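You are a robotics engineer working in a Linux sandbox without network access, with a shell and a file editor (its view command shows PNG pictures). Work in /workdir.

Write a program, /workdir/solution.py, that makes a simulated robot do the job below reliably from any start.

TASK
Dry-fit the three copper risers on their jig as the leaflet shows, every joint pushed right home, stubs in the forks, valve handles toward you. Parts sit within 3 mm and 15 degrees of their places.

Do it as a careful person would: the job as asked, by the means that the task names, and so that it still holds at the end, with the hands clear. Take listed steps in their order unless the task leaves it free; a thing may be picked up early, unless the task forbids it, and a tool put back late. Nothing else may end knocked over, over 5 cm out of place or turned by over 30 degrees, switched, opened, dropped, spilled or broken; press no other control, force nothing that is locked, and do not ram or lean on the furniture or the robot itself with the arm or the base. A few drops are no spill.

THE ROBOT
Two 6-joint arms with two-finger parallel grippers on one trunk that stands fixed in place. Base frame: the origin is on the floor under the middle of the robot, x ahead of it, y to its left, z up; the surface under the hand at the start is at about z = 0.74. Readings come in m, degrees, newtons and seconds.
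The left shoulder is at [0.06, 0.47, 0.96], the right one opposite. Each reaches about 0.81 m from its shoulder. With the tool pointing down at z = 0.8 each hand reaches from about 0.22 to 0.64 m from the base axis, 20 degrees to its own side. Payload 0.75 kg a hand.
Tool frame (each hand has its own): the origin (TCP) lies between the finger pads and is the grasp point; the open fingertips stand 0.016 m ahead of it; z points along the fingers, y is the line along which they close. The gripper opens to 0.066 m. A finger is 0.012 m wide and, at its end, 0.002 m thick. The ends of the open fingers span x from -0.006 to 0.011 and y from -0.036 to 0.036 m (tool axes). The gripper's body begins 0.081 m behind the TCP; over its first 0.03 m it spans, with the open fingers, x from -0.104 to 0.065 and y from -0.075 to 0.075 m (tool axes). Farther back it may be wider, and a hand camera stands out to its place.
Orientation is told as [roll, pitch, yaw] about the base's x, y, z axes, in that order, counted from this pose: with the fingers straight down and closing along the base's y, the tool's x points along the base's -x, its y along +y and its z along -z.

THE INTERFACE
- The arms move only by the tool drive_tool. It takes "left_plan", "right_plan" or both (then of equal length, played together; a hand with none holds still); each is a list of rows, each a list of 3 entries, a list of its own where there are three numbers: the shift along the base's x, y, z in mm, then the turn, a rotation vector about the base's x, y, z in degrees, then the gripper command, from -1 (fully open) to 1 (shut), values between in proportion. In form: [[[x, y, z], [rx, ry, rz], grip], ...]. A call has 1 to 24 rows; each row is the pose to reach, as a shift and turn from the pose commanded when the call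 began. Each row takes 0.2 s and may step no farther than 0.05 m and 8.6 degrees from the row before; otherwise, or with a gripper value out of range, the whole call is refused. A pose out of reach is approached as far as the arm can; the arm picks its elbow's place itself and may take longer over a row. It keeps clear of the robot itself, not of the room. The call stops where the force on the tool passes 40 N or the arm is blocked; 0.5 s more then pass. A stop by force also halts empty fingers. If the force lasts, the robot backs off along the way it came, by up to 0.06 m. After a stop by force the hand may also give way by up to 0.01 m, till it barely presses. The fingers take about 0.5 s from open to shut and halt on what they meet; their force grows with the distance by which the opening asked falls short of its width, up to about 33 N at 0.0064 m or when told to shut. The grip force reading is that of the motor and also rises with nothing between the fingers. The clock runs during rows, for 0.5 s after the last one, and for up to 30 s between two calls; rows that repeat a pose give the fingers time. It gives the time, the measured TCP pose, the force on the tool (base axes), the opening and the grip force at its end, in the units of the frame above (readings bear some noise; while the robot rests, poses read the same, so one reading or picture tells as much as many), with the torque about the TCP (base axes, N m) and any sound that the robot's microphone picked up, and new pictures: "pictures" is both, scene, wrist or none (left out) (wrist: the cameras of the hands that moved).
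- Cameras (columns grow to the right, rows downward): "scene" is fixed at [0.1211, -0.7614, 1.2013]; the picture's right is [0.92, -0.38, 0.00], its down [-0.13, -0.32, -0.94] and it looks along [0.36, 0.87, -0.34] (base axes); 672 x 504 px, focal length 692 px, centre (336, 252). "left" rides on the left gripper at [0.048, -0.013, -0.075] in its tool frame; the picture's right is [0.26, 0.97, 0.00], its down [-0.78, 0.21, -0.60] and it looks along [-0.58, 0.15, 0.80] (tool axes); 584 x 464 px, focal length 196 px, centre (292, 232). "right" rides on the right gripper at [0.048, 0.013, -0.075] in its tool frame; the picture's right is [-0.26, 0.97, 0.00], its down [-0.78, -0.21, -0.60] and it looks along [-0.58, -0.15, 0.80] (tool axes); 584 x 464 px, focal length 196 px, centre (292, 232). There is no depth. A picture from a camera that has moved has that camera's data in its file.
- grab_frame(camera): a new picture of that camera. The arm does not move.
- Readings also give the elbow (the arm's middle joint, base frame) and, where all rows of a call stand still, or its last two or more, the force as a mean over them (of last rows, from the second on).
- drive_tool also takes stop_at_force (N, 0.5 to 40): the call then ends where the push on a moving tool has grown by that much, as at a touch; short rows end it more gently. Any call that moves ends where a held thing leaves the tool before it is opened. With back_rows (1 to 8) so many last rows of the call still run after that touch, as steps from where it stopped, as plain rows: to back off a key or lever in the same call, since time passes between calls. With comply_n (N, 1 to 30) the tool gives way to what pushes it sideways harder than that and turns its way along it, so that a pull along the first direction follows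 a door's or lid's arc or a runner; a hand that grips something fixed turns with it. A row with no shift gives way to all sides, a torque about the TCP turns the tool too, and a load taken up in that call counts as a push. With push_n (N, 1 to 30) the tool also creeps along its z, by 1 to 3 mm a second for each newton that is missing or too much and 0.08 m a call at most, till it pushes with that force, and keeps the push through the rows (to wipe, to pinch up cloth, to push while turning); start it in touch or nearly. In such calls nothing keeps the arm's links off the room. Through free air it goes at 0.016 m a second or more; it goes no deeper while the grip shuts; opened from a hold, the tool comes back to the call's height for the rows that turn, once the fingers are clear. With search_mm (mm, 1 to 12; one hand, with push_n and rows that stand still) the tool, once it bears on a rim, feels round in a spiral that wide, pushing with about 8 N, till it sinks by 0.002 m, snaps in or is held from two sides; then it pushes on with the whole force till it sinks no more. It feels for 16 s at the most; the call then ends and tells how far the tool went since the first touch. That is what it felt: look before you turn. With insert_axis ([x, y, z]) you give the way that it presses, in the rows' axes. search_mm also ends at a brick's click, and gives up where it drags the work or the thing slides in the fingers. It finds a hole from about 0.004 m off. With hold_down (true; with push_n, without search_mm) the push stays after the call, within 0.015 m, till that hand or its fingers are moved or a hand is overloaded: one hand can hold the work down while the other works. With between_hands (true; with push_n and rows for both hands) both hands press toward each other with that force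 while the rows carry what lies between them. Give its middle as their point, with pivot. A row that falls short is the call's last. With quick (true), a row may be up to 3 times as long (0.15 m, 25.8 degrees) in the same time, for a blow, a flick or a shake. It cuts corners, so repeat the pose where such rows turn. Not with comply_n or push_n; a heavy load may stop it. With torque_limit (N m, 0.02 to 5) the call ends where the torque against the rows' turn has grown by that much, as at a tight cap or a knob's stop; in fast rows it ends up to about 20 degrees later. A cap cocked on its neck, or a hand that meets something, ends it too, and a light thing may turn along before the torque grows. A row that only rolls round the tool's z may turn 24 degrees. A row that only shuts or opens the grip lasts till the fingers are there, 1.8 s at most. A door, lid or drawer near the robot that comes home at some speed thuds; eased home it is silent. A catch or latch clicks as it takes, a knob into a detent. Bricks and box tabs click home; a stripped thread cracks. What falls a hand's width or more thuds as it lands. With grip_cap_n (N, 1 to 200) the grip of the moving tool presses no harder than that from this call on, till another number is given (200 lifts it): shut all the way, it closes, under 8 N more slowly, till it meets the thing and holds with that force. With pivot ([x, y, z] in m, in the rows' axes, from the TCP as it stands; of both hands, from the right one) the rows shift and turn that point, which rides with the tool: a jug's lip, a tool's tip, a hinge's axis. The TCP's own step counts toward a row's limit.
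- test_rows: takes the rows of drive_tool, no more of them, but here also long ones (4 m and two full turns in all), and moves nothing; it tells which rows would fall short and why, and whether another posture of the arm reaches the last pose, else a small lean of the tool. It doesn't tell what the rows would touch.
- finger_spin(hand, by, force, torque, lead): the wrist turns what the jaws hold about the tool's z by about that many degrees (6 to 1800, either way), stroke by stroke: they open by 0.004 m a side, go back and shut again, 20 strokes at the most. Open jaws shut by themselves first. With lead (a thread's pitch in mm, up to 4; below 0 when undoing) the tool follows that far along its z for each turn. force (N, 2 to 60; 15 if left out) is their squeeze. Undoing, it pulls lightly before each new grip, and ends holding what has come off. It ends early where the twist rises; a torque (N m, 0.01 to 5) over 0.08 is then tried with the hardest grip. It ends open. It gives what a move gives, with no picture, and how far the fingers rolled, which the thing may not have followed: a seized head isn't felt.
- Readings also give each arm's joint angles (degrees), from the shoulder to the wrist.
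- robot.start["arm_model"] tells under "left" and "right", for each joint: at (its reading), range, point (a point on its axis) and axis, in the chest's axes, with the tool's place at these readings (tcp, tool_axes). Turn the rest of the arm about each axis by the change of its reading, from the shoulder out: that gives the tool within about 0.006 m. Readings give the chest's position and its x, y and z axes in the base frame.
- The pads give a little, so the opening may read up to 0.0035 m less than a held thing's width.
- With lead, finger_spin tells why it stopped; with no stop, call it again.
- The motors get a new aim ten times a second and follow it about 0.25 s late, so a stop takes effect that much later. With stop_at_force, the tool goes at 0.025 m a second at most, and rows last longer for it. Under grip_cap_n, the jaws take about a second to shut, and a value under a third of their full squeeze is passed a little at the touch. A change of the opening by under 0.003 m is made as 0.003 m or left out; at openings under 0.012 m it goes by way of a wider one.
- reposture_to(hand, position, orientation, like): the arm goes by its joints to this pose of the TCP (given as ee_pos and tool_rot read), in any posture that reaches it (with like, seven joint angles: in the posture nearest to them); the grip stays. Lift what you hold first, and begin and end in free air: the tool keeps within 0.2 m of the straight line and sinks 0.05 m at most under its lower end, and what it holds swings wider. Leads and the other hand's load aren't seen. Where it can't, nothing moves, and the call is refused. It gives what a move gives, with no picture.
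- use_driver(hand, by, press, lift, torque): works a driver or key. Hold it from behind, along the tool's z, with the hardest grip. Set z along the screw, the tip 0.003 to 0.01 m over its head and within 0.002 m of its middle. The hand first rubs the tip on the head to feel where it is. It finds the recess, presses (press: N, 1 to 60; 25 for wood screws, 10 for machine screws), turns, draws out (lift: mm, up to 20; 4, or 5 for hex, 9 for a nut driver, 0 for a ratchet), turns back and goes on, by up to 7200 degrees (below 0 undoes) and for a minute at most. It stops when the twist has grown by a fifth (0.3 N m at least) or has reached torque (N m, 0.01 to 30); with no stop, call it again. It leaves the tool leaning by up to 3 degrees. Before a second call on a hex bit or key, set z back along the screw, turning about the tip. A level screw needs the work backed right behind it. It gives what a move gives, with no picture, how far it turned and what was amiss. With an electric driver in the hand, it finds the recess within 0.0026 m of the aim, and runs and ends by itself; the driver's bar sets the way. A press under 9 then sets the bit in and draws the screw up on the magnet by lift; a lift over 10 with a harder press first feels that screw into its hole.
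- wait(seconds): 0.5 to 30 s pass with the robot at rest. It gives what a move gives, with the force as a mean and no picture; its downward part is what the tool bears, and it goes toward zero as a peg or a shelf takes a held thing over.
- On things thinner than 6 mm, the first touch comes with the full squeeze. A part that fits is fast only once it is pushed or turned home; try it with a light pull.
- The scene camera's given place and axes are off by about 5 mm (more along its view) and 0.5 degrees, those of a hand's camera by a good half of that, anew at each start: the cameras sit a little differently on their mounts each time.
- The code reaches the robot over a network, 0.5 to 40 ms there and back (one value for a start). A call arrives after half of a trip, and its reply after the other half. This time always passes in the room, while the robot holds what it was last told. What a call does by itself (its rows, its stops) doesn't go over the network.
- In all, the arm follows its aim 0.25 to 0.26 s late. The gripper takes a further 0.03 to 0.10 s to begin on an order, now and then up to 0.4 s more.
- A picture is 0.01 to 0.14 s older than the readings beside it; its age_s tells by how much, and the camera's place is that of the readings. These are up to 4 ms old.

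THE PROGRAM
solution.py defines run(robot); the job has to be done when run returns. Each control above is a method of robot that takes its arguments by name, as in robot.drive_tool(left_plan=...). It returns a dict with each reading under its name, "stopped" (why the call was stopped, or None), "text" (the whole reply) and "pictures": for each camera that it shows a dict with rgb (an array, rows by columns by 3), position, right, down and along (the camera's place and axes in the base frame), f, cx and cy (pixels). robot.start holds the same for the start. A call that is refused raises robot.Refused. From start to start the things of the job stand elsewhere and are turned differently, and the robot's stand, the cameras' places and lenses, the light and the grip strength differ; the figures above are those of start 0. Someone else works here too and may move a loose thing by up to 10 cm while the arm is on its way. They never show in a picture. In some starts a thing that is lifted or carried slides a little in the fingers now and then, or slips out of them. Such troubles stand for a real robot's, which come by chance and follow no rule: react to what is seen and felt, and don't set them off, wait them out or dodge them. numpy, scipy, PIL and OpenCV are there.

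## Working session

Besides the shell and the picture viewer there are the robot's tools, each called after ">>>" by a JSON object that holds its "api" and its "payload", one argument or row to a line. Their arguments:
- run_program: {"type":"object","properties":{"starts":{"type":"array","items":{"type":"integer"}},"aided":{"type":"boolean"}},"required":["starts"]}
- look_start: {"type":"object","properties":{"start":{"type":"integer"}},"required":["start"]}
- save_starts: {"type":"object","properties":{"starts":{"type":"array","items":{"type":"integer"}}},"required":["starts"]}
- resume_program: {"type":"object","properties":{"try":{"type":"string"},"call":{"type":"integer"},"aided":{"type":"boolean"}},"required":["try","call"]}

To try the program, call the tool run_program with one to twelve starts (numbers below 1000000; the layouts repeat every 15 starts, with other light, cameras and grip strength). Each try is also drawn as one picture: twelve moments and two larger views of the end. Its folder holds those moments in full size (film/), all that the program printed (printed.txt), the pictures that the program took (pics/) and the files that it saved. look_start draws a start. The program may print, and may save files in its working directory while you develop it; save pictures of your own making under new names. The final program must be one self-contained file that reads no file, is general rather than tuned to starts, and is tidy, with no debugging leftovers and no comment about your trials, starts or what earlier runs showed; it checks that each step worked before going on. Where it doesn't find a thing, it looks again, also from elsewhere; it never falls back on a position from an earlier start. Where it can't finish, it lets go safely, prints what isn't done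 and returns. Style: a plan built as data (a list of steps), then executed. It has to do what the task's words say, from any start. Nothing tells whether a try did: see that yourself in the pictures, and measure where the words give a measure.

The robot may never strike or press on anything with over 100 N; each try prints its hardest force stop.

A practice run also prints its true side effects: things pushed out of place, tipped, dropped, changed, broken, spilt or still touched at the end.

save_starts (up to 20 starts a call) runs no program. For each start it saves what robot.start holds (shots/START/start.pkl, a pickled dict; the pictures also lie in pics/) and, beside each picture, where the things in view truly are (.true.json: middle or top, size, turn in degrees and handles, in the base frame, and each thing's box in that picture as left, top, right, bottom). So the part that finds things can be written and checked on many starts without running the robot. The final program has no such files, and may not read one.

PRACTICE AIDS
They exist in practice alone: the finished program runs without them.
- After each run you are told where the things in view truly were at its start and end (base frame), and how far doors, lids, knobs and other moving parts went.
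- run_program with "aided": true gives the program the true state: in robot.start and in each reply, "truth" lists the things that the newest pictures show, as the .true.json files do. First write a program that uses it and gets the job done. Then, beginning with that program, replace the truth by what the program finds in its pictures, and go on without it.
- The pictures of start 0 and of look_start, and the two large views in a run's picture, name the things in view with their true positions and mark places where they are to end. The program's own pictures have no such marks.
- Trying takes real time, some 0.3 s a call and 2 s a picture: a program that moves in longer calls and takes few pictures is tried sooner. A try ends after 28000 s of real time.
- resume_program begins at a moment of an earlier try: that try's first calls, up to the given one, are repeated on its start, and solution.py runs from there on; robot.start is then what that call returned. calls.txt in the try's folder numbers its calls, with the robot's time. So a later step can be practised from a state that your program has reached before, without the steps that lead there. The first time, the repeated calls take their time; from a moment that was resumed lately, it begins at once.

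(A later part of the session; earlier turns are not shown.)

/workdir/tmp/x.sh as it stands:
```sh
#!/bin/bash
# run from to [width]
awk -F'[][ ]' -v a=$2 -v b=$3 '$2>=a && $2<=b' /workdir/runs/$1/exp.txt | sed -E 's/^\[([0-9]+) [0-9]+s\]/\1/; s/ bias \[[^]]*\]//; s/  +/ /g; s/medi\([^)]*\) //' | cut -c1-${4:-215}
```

>>> {"api": "run_program", "payload": {
  "starts": [45,46,47,50,53,54],
  "aided": true
}}

```text
start 45: the program ran to its end; ended at 2016 s after 949 calls; force stops 0; side effects: none; picture: runs/045_start45/film.png
truly, at the start (base frame, m): medium cut tube middle [0.408, 0.172, 0.778], turned 90.0 degrees; medium cut tube middle [0.456, 0.218, 0.778], turned 90.0 degrees; medium cut tube middle [0.504, 0.172, 0.778], turned 90.0 degrees; bright copper tee middle [0.299, 0.065, 0.749], turned -164.0 degrees; bright copper tee middle [0.309, -0.16, 0.749], turned -178.0 degrees; bright copper elbow middle [0.367, -0.015, 0.749], turned 149.0 degrees; long cut tube middle [0.613, -0.201, 0.748], turned 8.0 degrees; bright end cap middle [0.643, 0.16, 0.747], turned -131.0 degrees; long cut tube middle [0.432, -0.066, 0.748], turned -3.0 degrees; bright end cap middle [0.629, -0.126, 0.747], turned 5.0 degrees; long cut tube middle [0.39, -0.107, 0.748], turned -11.0 degrees; bright end cap middle [0.296, -0.031, 0.747], turned 83.0 degrees; short cut tube middle [0.465, 0.277, 0.762], turned -109.0 degrees; short cut tube middle [0.353, 0.333, 0.762], turned 53.0 degrees; red-handled ball valve middle [0.612, -0.007, 0.765], turned -178.0 degrees; water hammer arrester middle [0.512, 0.249, 0.78], turned -34.0 degrees
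truly, at the end (base frame, m): medium cut tube middle [0.545, 0.0, 0.8], turned 4.0 degrees; medium cut tube middle [0.546, -0.08, 0.797], turned -74.0 degrees; medium cut tube middle [0.545, 0.08, 0.8], turned -12.0 degrees; bright copper tee middle [0.537, 0.0, 0.845], turned -90.0 degrees; bright copper tee middle [0.537, 0.08, 0.845], turned 90.0 degrees; bright copper elbow middle [0.537, -0.08, 0.836], turned 91.0 degrees; long cut tube middle [0.484, -0.081, 0.845], turned 87.0 degrees; bright end cap middle [0.443, 0.079, 0.845], turned 90.0 degrees; long cut tube middle [0.485, -0.001, 0.845], turned 91.0 degrees; bright end cap middle [0.443, -0.081, 0.844], turned 90.0 degrees; long cut tube middle [0.484, 0.08, 0.845], turned -92.0 degrees; bright end cap middle [0.443, -0.001, 0.845], turned 91.0 degrees; short cut tube middle [0.545, 0.0, 0.879], turned 121.0 degrees; short cut tube middle [0.545, 0.08, 0.879], turned -7.0 degrees; red-handled ball valve middle [0.534, 0.08, 0.914], turned -91.0 degrees; water hammer arrester middle [0.544, 0.08, 0.966], turned -119.0 degrees
Trouble: a blue valve is not where it was.
undone 0 []

start 46: the program ran to its end; ended at 1816 s after 861 calls; force stops 0; side effects: none; picture: runs/045_start46/film.png
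truly, at the start (base frame, m): medium cut tube middle [0.408, 0.272, 0.778], turned 90.0 degrees; medium cut tube middle [0.456, 0.318, 0.778], turned 90.0 degrees; medium cut tube middle [0.504, 0.272, 0.778], turned 90.0 degrees; bright copper tee middle [0.35, 0.274, 0.749], turned -171.0 degrees; bright copper tee middle [0.287, -0.006, 0.749], turned 170.0 degrees; bright copper elbow middle [0.407, 0.137, 0.749], turned 164.0 degrees; long cut tube middle [0.572, -0.093, 0.748], turned 0.0 degrees; bright end cap middle [0.336, 0.027, 0.747], turned 146.0 degrees; long cut tube middle [0.517, -0.097, 0.754], turned 44.0 degrees; bright end cap middle [0.603, 0.079, 0.747], turned 141.0 degrees; long cut tube middle [0.396, -0.084, 0.748], turned 0.0 degrees; bright end cap middle [0.263, 0.226, 0.747], turned -124.0 degrees; short cut tube middle [0.282, 0.298, 0.762], turned 43.0 degrees; short cut tube middle [0.352, 0.161, 0.762], turned 134.0 degrees; red-handled ball valve middle [0.296, 0.095, 0.765], turned 99.0 degrees; water hammer arrester middle [0.471, 0.375, 0.78], turned -93.0 degrees
truly, at the end (base frame, m): medium cut tube middle [0.545, 0.18, 0.8], turned -101.0 degrees; medium cut tube middle [0.545, 0.1, 0.8], turned -49.0 degrees; medium cut tube middle [0.546, 0.02, 0.797], turned -12.0 degrees; bright copper tee middle [0.537, 0.1, 0.845], turned -91.0 degrees; bright copper tee middle [0.537, 0.18, 0.845], turned -90.0 degrees; bright copper elbow middle [0.536, 0.02, 0.836], turned 89.0 degrees; long cut tube middle [0.483, 0.021, 0.845], turned 82.0 degrees; bright end cap middle [0.442, 0.022, 0.844], turned -90.0 degrees; long cut tube middle [0.485, 0.18, 0.845], turned -90.0 degrees; bright end cap middle [0.443, 0.101,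 0.845], turned 89.0 degrees; long cut tube middle [0.485, 0.101, 0.845], turned 89.0 degrees; bright end cap middle [0.443, 0.18, 0.845], turned -90.0 degrees; short cut tube middle [0.545, 0.18, 0.879], turned -161.0 degrees; short cut tube middle [0.545, 0.1, 0.879], turned 153.0 degrees; red-handled ball valve middle [0.534, 0.18, 0.914], turned -90.0 degrees; water hammer arrester middle [0.544, 0.1, 0.966], turned 168.0 degrees
Trouble: a tee is not where it was.
Trouble: the left arm finds no clear way.
undone 0 []

start 47: the program ran to its end; ended at 2450 s after 1136 calls; force stops 0; side effects: none; picture: runs/045_start47/film.png
truly, at the start (base frame, m): medium cut tube middle [0.458, 0.272, 0.778], turned 90.0 degrees; medium cut tube middle [0.506, 0.318, 0.778], turned 90.0 degrees; medium cut tube middle [0.554, 0.272, 0.778], turned 90.0 degrees; bright copper tee middle [0.374, 0.252, 0.749], turned 175.0 degrees; bright copper tee middle [0.329, -0.097, 0.749], turned -178.0 degrees; bright copper elbow middle [0.385, 0.118, 0.749], turned 141.0 degrees; long cut tube middle [0.663, -0.114, 0.748], turned -20.0 degrees; bright end cap middle [0.447, 0.092, 0.747], turned -97.0 degrees; long cut tube middle [0.558, -0.094, 0.754], turned -178.0 degrees; bright end cap middle [0.473, 0.227, 0.747], turned -150.0 degrees; long cut tube middle [0.451, -0.081, 0.748], turned -17.0 degrees; bright end cap middle [0.335, -0.032, 0.747], turned 70.0 degrees; short cut tube middle [0.431, 0.177, 0.762], turned -96.0 degrees; short cut tube middle [0.471, 0.164, 0.762], turned 20.0 degrees; red-handled ball valve middle [0.434, 0.043, 0.765], turned 117.0 degrees; water hammer arrester middle [0.603, 0.232, 0.78], turned -126.0 degrees
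truly, at the end (base frame, m): medium cut tube middle [0.595, 0.18, 0.8], turned -4.0 degrees; medium cut tube middle [0.595, 0.1, 0.8], turned -34.0 degrees; medium cut tube middle [0.596, 0.02, 0.797], turned -82.0 degrees; bright copper tee middle [0.587, 0.18, 0.845], turned -90.0 degrees; bright copper tee middle [0.587, 0.1, 0.845], turned 89.0 degrees; bright copper elbow middle [0.587, 0.02, 0.836], turned 91.0 degrees; long cut tube middle [0.533, 0.019, 0.845], turned -87.0 degrees; bright end cap middle [0.493, 0.101, 0.845], turned 89.0 degrees; long cut tube middle [0.535, 0.18, 0.845], turned -90.0 degrees; bright end cap middle [0.492, 0.019, 0.844], turned 90.0 degrees; long cut tube middle [0.534, 0.1, 0.845], turned -93.0 degrees; bright end cap middle [0.494, 0.18, 0.845], turned -91.0 degrees; short cut tube middle [0.595, 0.1, 0.879], turned -39.0 degrees; short cut tube middle [0.595, 0.18, 0.879], turned 4.0 degrees; red-handled ball valve middle [0.583, 0.181, 0.914], turned -94.0 degrees; water hammer arrester middle [0.594, 0.1, 0.966], turned -79.0 degrees
Trouble: a medium tube is not where it was.
Trouble: a long tube is not where it was.
undone 0 []

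start 50: the program ran to its end; ended at 1265 s after 562 calls; force stops 0; side effects: none; picture: runs/045_start50/film.png
truly, at the start (base frame, m): medium cut tube middle [0.508, 0.222, 0.778], turned 90.0 degrees; medium cut tube middle [0.556, 0.268, 0.778], turned 90.0 degrees; medium cut tube middle [0.604, 0.222, 0.778], turned 90.0 degrees; bright copper tee middle [0.422, 0.128, 0.749], turned -142.0 degrees; bright copper tee middle [0.413, -0.131, 0.749], turned 177.0 degrees; bright copper elbow middle [0.478, 0.053, 0.749], turned 171.0 degrees; long cut tube middle [0.677, -0.165, 0.748], turned -11.0 degrees; bright end cap middle [0.517, 0.306, 0.747], turned 143.0 degrees; long cut tube middle [0.59, -0.14, 0.754], turned 0.0 degrees; bright end cap middle [0.423, -0.186, 0.747], turned -78.0 degrees; long cut tube middle [0.526, -0.142, 0.754], turned 14.0 degrees; bright end cap middle [0.445, -0.041, 0.747], turned -143.0 degrees; short cut tube middle [0.463, 0.326, 0.762], turned -16.0 degrees; short cut tube middle [0.42, 0.228, 0.762], turned -154.0 degrees; red-handled ball valve middle [0.479, -0.098, 0.765], turned 167.0 degrees; water hammer arrester middle [0.388, 0.335, 0.78], turned 104.0 degrees
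truly, at the end (base frame, m): medium cut tube middle [0.645, -0.03, 0.797], turned 18.0 degrees; medium cut tube middle [0.645, 0.05, 0.801], turned -17.0 degrees; medium cut tube middle [0.645, 0.13, 0.801], turned -11.0 degrees; bright copper tee middle [0.638, 0.131, 0.845], turned 90.0 degrees; bright copper tee middle [0.638, 0.05, 0.845], turned 90.0 degrees; bright copper elbow middle [0.635, -0.03, 0.835], turned 89.0 degrees; long cut tube middle [0.719, -0.205, 0.748], turned -17.0 degrees; bright end cap middle [0.517, 0.306, 0.747], turned 143.0 degrees; long cut tube middle [0.586, 0.131, 0.845], turned 89.0 degrees; bright end cap middle [0.423, -0.186, 0.747], turned -78.0 degrees; long cut tube middle [0.586, 0.05, 0.845], turned -83.0 degrees; bright end cap middle [0.445, -0.041, 0.747], turned -143.0 degrees; short cut tube middle [0.463, 0.326, 0.762], turned -16.0 degrees; short cut tube middle [0.376, -0.061, 0.762], turned 124.0 degrees; red-handled ball valve middle [0.479, -0.098, 0.765], turned 167.0 degrees; water hammer arrester middle [0.388, 0.335, 0.78], turned 104.0 degrees
Trouble: a long tube is not where it was.
Trouble: stopped in row 6 (right hand): the held thing left the tool; the commanded pose is now the measured one.
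Trouble: a long tube lies where no hand can take it.
Trouble: a long tube lies where no hand can take it.
Trouble: a long tube lies where no hand can take it.
Trouble: a long tube lies where no hand can take it.
Trouble: a long tube lies where no hand can take it.
Trouble: a long tube lies where no hand can take it.
Trouble: a long tube lies where no hand can take it.
undone 17 ['mount long tube of the return riser', 'mount cap of the cold riser', 'mount cap of the hot riser']

start 53: the program ran to its end; ended at 2025 s after 962 calls; force stops 0; side effects: none; picture: runs/045_start53/film.png
truly, at the start (base frame, m): medium cut tube middle [0.408, 0.172, 0.778], turned 90.0 degrees; medium cut tube middle [0.456, 0.218, 0.778], turned 90.0 degrees; medium cut tube middle [0.504, 0.172, 0.778], turned 90.0 degrees; bright copper tee middle [0.295, 0.241, 0.749], turned -175.0 degrees; bright copper tee middle [0.319, -0.192, 0.749], turned -177.0 degrees; bright copper elbow middle [0.336, -0.022, 0.749], turned 147.0 degrees; long cut tube middle [0.586, -0.196, 0.748], turned 2.0 degrees; bright end cap middle [0.283, 0.171, 0.747], turned 38.0 degrees; long cut tube middle [0.518, -0.189, 0.754], turned -11.0 degrees; bright end cap middle [0.622, -0.09, 0.747], turned 131.0 degrees; long cut tube middle [0.4, -0.199, 0.748], turned 2.0 degrees; bright end cap middle [0.42, -0.059, 0.747], turned -59.0 degrees; short cut tube middle [0.668, 0.288, 0.762], turned -8.0 degrees; short cut tube middle [0.617, 0.013, 0.762], turned 169.0 degrees; red-handled ball valve middle [0.278, -0.086, 0.765], turned -14.0 degrees; water hammer arrester middle [0.421, 0.094, 0.78], turned 136.0 degrees
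truly, at the end (base frame, m): medium cut tube middle [0.545, 0.0, 0.8], turned -3.0 degrees; medium cut tube middle [0.546, -0.08, 0.797], turned 18.0 degrees; medium cut tube middle [0.545, 0.08, 0.8], turned -4.0 degrees; bright copper tee middle [0.537, 0.0, 0.845], turned -90.0 degrees; bright copper tee middle [0.537, 0.08, 0.845], turned -90.0 degrees; bright copper elbow middle [0.537, -0.08, 0.836], turned 90.0 degrees; long cut tube middle [0.484, -0.08, 0.845], turned -61.0 degrees; bright end cap middle [0.443, 0.0, 0.845], turned -90.0 degrees; long cut tube middle [0.484, 0.08, 0.845], turned -90.0 degrees; bright end cap middle [0.442, -0.08, 0.844], turned -90.0 degrees; long cut tube middle [0.484, 0.0, 0.845], turned 102.0 degrees; bright end cap middle [0.443, 0.08, 0.845], turned 90.0 degrees; short cut tube middle [0.545, 0.08, 0.879], turned -76.0 degrees; short cut tube middle [0.545, 0.0, 0.879], turned 162.0 degrees; red-handled ball valve middle [0.534, 0.079, 0.914], turned -88.0 degrees; water hammer arrester middle [0.544, 0.08, 0.966], turned -168.0 degrees
undone 0 []

start 54: the program ran to its end; ended at 1605 s after 666 calls; force stops 0; side effects: none; picture: runs/045_start54/film.png
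truly, at the start (base frame, m): medium cut tube middle [0.508, 0.122, 0.778], turned 90.0 degrees; medium cut tube middle [0.556, 0.168, 0.778], turned 90.0 degrees; medium cut tube middle [0.604, 0.122, 0.778], turned 90.0 degrees; bright copper tee middle [0.409, 0.108, 0.749], turned -176.0 degrees; bright copper tee middle [0.386, -0.23, 0.749], turned 149.0 degrees; bright copper elbow middle [0.513, -0.026, 0.749], turned 132.0 degrees; long cut tube middle [0.69, -0.271, 0.748], turned -11.0 degrees; bright end cap middle [0.411, 0.164, 0.747], turned 102.0 degrees; long cut tube middle [0.613, -0.246, 0.754], turned 178.0 degrees; bright end cap middle [0.368, 0.183, 0.747], turned -126.0 degrees; long cut tube middle [0.493, -0.235, 0.748], turned -5.0 degrees; bright end cap middle [0.431, -0.104, 0.747], turned -177.0 degrees; short cut tube middle [0.436, -0.161, 0.762], turned -41.0 degrees; short cut tube middle [0.537, -0.106, 0.762], turned -9.0 degrees; red-handled ball valve middle [0.471, -0.259, 0.765], turned 176.0 degrees; water hammer arrester middle [0.539, 0.038, 0.78], turned 40.0 degrees
truly, at the end (base frame, m): medium cut tube middle [0.645, -0.05, 0.801], turned 97.0 degrees; medium cut tube middle [0.645, -0.13, 0.797], turned 61.0 degrees; medium cut tube middle [0.645, 0.03, 0.8], turned 12.0 degrees; bright copper tee middle [0.637, 0.03, 0.845], turned 90.0 degrees; bright copper tee middle [0.638, -0.05, 0.845], turned -91.0 degrees; bright copper elbow middle [0.635, -0.13, 0.835], turned 90.0 degrees; long cut tube middle [0.69, -0.271, 0.748], turned -11.0 degrees; bright end cap middle [0.411, 0.164, 0.747], turned 102.0 degrees; long cut tube middle [0.618, -0.25, 0.754], turned 176.0 degrees; bright end cap middle [0.368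, 0.183, 0.747], turned -126.0 degrees; long cut tube middle [0.586, -0.05, 0.845], turned -96.0 degrees; bright end cap middle [0.431, -0.104, 0.747], turned -177.0 degrees; short cut tube middle [0.436, -0.161, 0.762], turned -41.0 degrees; short cut tube middle [0.388, -0.04, 0.762], turned -49.0 degrees; red-handled ball valve middle [0.471, -0.255, 0.764], turned 174.0 degrees; water hammer arrester middle [0.496, 0.058, 0.78], turned 99.0 degrees
Trouble: a blue valve is not where it was.
Trouble: stopped in row 7 (right hand): the held thing left the tool; the commanded pose is now the measured one.
Trouble: a long tube is not where it was.
Trouble: a long tube is not where it was.
Trouble: a long tube is not where it was.
Trouble: a long tube is not where it was.
Trouble: a long tube is not where it was.
Trouble: a long tube is not where it was.
undone 18 ['mount long tube of the hot riser', 'mount long tube of the return riser', 'mount cap of the cold riser']
```

```bash
cd /workdir && export OMP_NUM_THREADS=1 && python3 tmp/fin.py 045_start45 045_start46 045_start47 045_start53; python3 tmp/creep.py 045_start45 045_start46 045_start47 045_start53; for r in 45 46 47 53; do echo == $r; grep -E '== (refit|nudge)|== review.*-> \[.+\]|RECOVER|UNDONE' runs/045_start$r/exp.txt | cut -c1-130; done
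```

```text
045_start45 949 16 worst 2.8 R-long(2,-1,0)=2.5 R-cap(2,-1,-1)=2.8
045_start46 861 16 worst 2.6 R-cap(1,2,-1)=2.6
045_start47 1136 16 worst 2.0 R-cap(1,-1,-1)=2.0
045_start53 962 16 worst 2.3 R-long(2,0,0)=2.3
045_start45
   cold cold cap(1, 1, 1) cold short tub(-1, -1, -1) cold blue valv(0, 0, -1)
   hot hot cap(1, 1, 1) hot short tube(0, -1, -1)
   return return cap(2, 2, 2)
045_start46
   cold cold cap(1, 1, 1) cold short tub(1, 0, -1) cold blue valv(0, 0, 0) cold arrester(0, 0, -1)
   hot hot cap(1, 1, 1) hot short tube(0, 0, 0) hot arrester(0, 0, -1)
   return return cap(1, 1, 1)
045_start47
   cold cold cap(1, 2, 1) cold short tub(-1, -1, -1) cold blue valv(0, 0, -1) cold arrester(0, -1, -1)
   hot hot cap(1, 1, 0) hot short tube(0, 0, -1) hot arrester(0, -1, -2) refit hot arre(0, -2, -2) end(0, 0, 0)
   return return cap(2, 1, 1)
045_start53
   cold cold cap(1, 1, 1) cold short tub(0, 0, 0) cold arrester(0, -1, -1)
   hot hot cap(1, 1, 1) hot short tube(0, 1, 0) hot red valve(0, 0, 0) hot arrester(0, -1, -1)
   return return cap(2, 2, 1)
== 45
[691 1843s] RECOVER a blue valve is not where it was ['work', 'mount', 'fetch', 'take']
[948 2559s] RECOVER None None
[949 2563s] UNDONE []
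== 46
[118 305s] RECOVER a tee is not where it was ['work', 'mount', 'fetch', 'take_stock']
[687 1729s] RECOVER the left arm finds no clear way ['work', 'mount', 'fetch', 'take', 'approach', 'go']
[860 2166s] RECOVER None None
[861 2171s] UNDONE []
== 47
[170 459s] RECOVER a medium tube is not where it was ['work', 'mount', 'fetch', 'take']
[414 1111s] RECOVER a long tube is not where it was ['work', 'mount', 'fetch', 'take']
[968 2601s] == review hot cap -> ['nudge'] clock 2059 cpu 195 mem 505
[996 2651s] == nudge hot cap -> ['review', 'review'] clock 2100 cpu 201 mem 505
[1013 2699s] == review hot arrester -> ['refit'] clock 2156 cpu 205 mem 505
[1066 2867s] == refit hot arrester -> ['review'] clock 2262 cpu 208 mem 505
[1090 2924s] == review hot cap -> ['nudge'] clock 2334 cpu 212 mem 505
[1112 2960s] == nudge hot cap -> ['review', 'review'] clock 2371 cpu 216 mem 505
[1135 3035s] RECOVER None None
[1136 3040s] UNDONE []
== 53
[961 2660s] RECOVER None None
[962 2664s] UNDONE []
```

```bash
cd /workdir && for r in 50 54; do echo == $r; n=$(grep -E '== mount cold long' runs/045_start$r/exp.txt | head -1 | tr -d '[' | cut -d' ' -f1); tmp/x.sh 045_start$r $n 2000 200 | grep -v -E 'hover|meas|push to|lay|watch|recovered' | cut -c1-175 | head -50; done
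```

```text
== 50
404 fault None 0.66 0.72 tee[1.9 0.3 -0.8|-0 0 -3] long[1.0 0.4 -0.9|0 -1 1] rel 0.9 tee(638,50,845 t179 y90) long(586,50,845 t91 y-83)
404 == mount cold long tube -> [] clock 868 cpu 84 mem 451
404 take long tube@[-55, -191] R c7.9 hold[0, 0, 89] d12 az-1/t20/r89 > az-39/t0/r180 STAGE[-270, -180, -10]
410 sight False 0.35 [-0.1 -0.2 0.1] [ 0. -0. -1.] [ 595.7 -135.5 755.3] long(590,-140,754 t90 y0)
410 RECOVER a long tube is not where it was ['work', 'mount', 'fetch', 'carry', 'take']
421 search done, missing [] ['shor[465, 332, 762]', 'long[683, -160, 750]', 'cap[450, -36, 748]', 'shor[381, -57, 762]', 'cap[519, 312, 748]', 'arre[389, 339, 780]', 'arre[714
421 take long tube@[-56, -191] R c7.9 hold[0, 0, 89] d12 az27/t22/r-66 > az141/t10/r0 STAGE[-270, -180, -10]
424 sight True 0.63 [0.2 0.3 0.2] [1. 0. 0.] [ 595.4 -134.9 755.3] long(590,-140,754 t90 y0)
428 width 0.0145
434 set down
434 take long tube@[-269, -180] L c6.3 hold[0, 0, 61] d12 az-39/t30/r-180 > az1/t30/r-180
440 sight True 0.36 [-2. 0.2 0.4] [-0. -0. 1.] [ 379.6 -126.8 748.1] long(374,-133,748 t90 y51)
445 width 0.0148
472 fault None 0.74 0.69 tee[0.6 0.8 -0.2|-1 1 -2] long[0.6 0.5 -0.5|0 -1 0] rel 0.1 tee(638,131,845 t179 y90) long(586,131,845 t91 y89)
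472 == mount hot long tube -> [] clock 1016 cpu 99 mem 451
472 take long tube@[31, -216] R c18.9 hold[0, 0, 89] d12 az34/t40/r-0 > az161/t40/r-0 STAGE[-270, -180, -10]
477 sight True 0.78 [-2.1 -0.1 0.3] [-0. 0. -1.] [ 681.5 -160. 750.4] long(677,-165,748 t90 y-11)
493 search done, missing [] ['shor[465, 332, 762]', 'cap[450, -36, 748]', 'shor[381, -57, 762]', 'cap[519, 312, 748]', 'arre[389, 339, 780]', 'arre[714, 251, 783]', 'cap[429, 
493 RECOVER a long tube lies where no hand can take it ['work', 'mount', 'fetch', 'next_move']
501 !! ['right hand out of reach, approached as far as the arm can: row 12 (row 12: the arm is stretched; short by 0.004 m and 7.0 degrees)']
503 search done, missing [] ['shor[465, 332, 762]', 'cap[450, -36, 748]', 'shor[381, -57, 762]', 'cap[519, 312, 748]', 'arre[389, 339, 780]', 'arre[714, 251, 783]', 'cap[429, 
503 RECOVER a long tube lies where no hand can take it ['work', 'mount', 'fetch', 'next_move']
513 search done, missing [] ['shor[465, 332, 762]', 'cap[450, -36, 748]', 'shor[381, -57, 762]', 'cap[519, 312, 748]', 'arre[389, 339, 780]', 'arre[714, 251, 783]', 'cap[429, 
513 RECOVER a long tube lies where no hand can take it ['work', 'mount', 'fetch', 'next_move']
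522 search done, missing [] ['shor[465, 332, 762]', 'cap[450, -36, 748]', 'shor[381, -57, 762]', 'cap[519, 312, 748]', 'arre[389, 339, 780]', 'arre[714, 251, 783]', 'cap[429, 
522 RECOVER a long tube lies where no hand can take it ['work', 'mount', 'fetch', 'next_move']
532 search done, missing [] ['shor[465, 332, 762]', 'cap[450, -36, 748]', 'shor[381, -57, 762]', 'cap[519, 312, 748]', 'arre[389, 339, 780]', 'arre[714, 251, 783]', 'cap[429, 
532 RECOVER a long tube lies where no hand can take it ['work', 'mount', 'fetch', 'next_move']
543 search done, missing [] ['shor[465, 332, 762]', 'cap[450, -36, 748]', 'shor[381, -57, 762]', 'cap[519, 312, 748]', 'arre[389, 339, 780]', 'arre[714, 251, 783]', 'cap[429, 
543 RECOVER a long tube lies where no hand can take it ['work', 'mount', 'fetch', 'next_move']
552 search done, missing [] ['shor[465, 332, 762]', 'cap[450, -36, 748]', 'shor[381, -57, 762]', 'cap[519, 312, 748]', 'arre[389, 339, 780]', 'arre[714, 251, 783]', 'cap[429, 
552 RECOVER a long tube lies where no hand can take it ['work', 'mount', 'fetch', 'next_move']
562 search done, missing [] ['shor[465, 332, 762]', 'cap[450, -36, 748]', 'shor[381, -57, 762]', 'cap[519, 312, 748]', 'arre[389, 339, 780]', 'arre[714, 251, 783]', 'cap[429, 
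562 RECOVER None None
562 UNDONE ['mount long tube of the return riser', 'mount cap of the cold riser', 'mount cap of the hot riser', 'mount cap of the return riser', 'mount short tube of the cold 
== 54
430 fault None 0.69 0.66 tee[1.2 -0.0 -0.3|0 0 1] long[0.8 -0.0 0.1|0 -1 -0] rel 0.4 tee(638,-50,845 t1 y-91) long(586,-50,845 t91 y-96)
430 == mount cold long tube -> [] clock 902 cpu 70 mem 494
430 RECOVER a blue valve is not where it was ['work', 'mount', 'fetch', 'take_stock']
487 search done, missing ['blue valve'] ['cap[429, -107, 747]', 'long[688, -277, 748]', 'cap[369, 180, 748]', 'shor[433, -165, 761]', 'cap[413, 161, 748]', 'red [468, -264, 76
487 take long tube@[-31, -197] R c9.0 hold[0, 0, 19] d12 az87/t9/r180 > az79/t10/r180 STAGE[-250, 100, -10]
490 sight True 0.71 [-1.7 0.4 0.3] [-0. 0. 0.] [ 610.4 -251.8 754.2] long(613,-246,754 t90 y178)
527 search done, missing [] ['cap[429, -107, 747]', 'long[688, -277, 748]', 'cap[369, 180, 748]', 'shor[433, -165, 761]', 'cap[413, 161, 748]', 'red [468, -264, 764]', 'shor[3
527 take long tube@[-28, -199] R c10.4 hold[0, 0, 26] d12 az86/t20/r-0 > az99/t20/r-0 STAGE[-270, 160, -10]
530 sight True 0.81 [-0.4 0.6 -0.2] [ 0. -0. 0.] [ 614.2 -254.6 754.8] long(618,-250,754 t90 y176)
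539 RECOVER a long tube is not where it was ['work', 'mount', 'fetch', 'carry', 'take', 'grip']
550 search done, missing [] ['cap[429, -107, 747]', 'long[688, -277, 748]', 'cap[369, 180, 748]', 'shor[433, -165, 761]', 'cap[413, 161, 748]', 'red [468, -264, 764]', 'shor[3
550 take long tube@[-28, -199] R c10.4 hold[0, 0, 26] d12 az86/t20/r-0 > az99/t20/r-0 STAGE[-270, 160, -10]
553 sight True 0.81 [-0.4 0.6 -0.2] [ 0. -0. 0.] [ 614.6 -254.5 754.6] long(618,-250,754 t90 y176)
562 RECOVER a long tube is not where it was ['work', 'mount', 'fetch', 'carry', 'take', 'grip']
575 search done, missing [] ['cap[429, -107, 747]', 'long[688, -277, 748]', 'cap[369, 180, 748]', 'shor[433, -165, 761]', 'cap[413, 161, 748]', 'red [468, -264, 764]', 'shor[3
575 take long tube@[-28, -199] R c10.4 hold[0, 0, 26] d12 az86/t20/r-0 > az99/t20/r-0 STAGE[-270, 160, -10]
578 sight True 0.78 [-0.1 0.9 -0.1] [ 0. -0. 0.] [ 614.6 -254.3 754.3] long(618,-250,754 t90 y176)
587 RECOVER a long tube is not where it was ['work', 'mount', 'fetch', 'carry', 'take', 'grip']
598 search done, missing [] ['cap[429, -107, 747]', 'long[688, -277, 748]', 'cap[369, 180, 748]', 'shor[433, -165, 761]', 'cap[413, 161, 748]', 'red [468, -264, 764]', 'shor[3
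598 take long tube@[-28, -200] R c10.4 hold[0, 0, 26] d12 az86/t20/r-0 > az99/t20/r-0 STAGE[-270, 160, -10]
601 sight True 0.77 [-0.1 1.1 -0.3] [ 0. -0. 1.] [ 614.5 -254.2 754.5] long(618,-250,754 t90 y176)
610 RECOVER a long tube is not where it was ['work', 'mount', 'fetch', 'carry', 'take', 'grip']
620 search done, missing [] ['cap[429, -107, 747]', 'long[688, -277, 748]', 'cap[369, 180, 748]', 'shor[433, -165, 761]', 'cap[413, 161, 748]', 'red [468, -264, 764]', 'shor[3
620 take long tube@[-28, -199] R c10.5 hold[0, 0, 26] d12 az86/t20/r-0 > az99/t20/r-0 STAGE[-270, 160, -10]
623 sight True 0.79 [-0.5 0.3 -0.2] [ 0. -0. -0.] [ 614.5 -254.6 754.4] long(618,-250,754 t90 y176)
632 RECOVER a long tube is not where it was ['work', 'mount', 'fetch', 'carry', 'take', 'grip']
642 search done, missing [] ['cap[429, -107, 747]', 'long[688, -277, 748]', 'cap[369, 180, 748]', 'shor[433, -165, 761]', 'cap[413, 161, 748]', 'red [468, -264, 764]', 'shor[3
642 take long tube@[-26, -200] R c10.6 hold[0, 0, 26] d12 az84/t20/r-0 > az99/t20/r-0 STAGE[-270, 160, -10]
645 sight True 0.75 [-0.2 0.7 -0. ] [ 0. -0. 1.] [ 615.1 -254.5 754.5] long(618,-250,754 t90 y176)
654 RECOVER a long tube is not where it was ['work', 'mount', 'fetch', 'carry', 'take', 'grip']
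666 search done, missing [] ['cap[429, -107, 747]', 'long[688, -277, 748]', 'cap[369, 180, 748]', 'shor[433, -165, 761]', 'cap[413, 161, 748]', 'red [468, -264, 764]', 'shor[3
666 RECOVER None None
666 UNDONE ['mount long tube of the hot riser', 'mount long tube of the return riser', 'mount cap of the cold riser', 'mount cap of the hot riser', 'mount cap of the return ri
```

```bash
cd /workdir && ls && wc -l src/*.py && cat tmp/x.sh && ls runs | tail -20
```

```text
build.py
dev
pics
runs
shots
solution.py
src
start0
tmp
   167 src/a_base.py
   374 src/b_shapes.py
   237 src/c_arms.py
   168 src/d_vision.py
   222 src/e_survey.py
   196 src/f_plan.py
   292 src/g_job.py
   513 src/h_work.py
  2169 total
#!/bin/bash
# run from to [width]
awk -F'[][ ]' -v a=$2 -v b=$3 '$2>=a && $2<=b' /workdir/runs/$1/exp.txt | sed -E 's/^\[([0-9]+) [0-9]+s\]/\1/; s/ bias \[[^]]*\]//; s/  +/ /g; s/medi\([^)]*\) //' | cut -c1-${4:-215}
041_start8
042_start15
042_start16
042_start21
042_start22
042_start24
042_start26
043_start4
044_start27
044_start29
044_start36
044_start37
044_start39
044_start41
045_start45
045_start46
045_start47
045_start50
045_start53
045_start54
```

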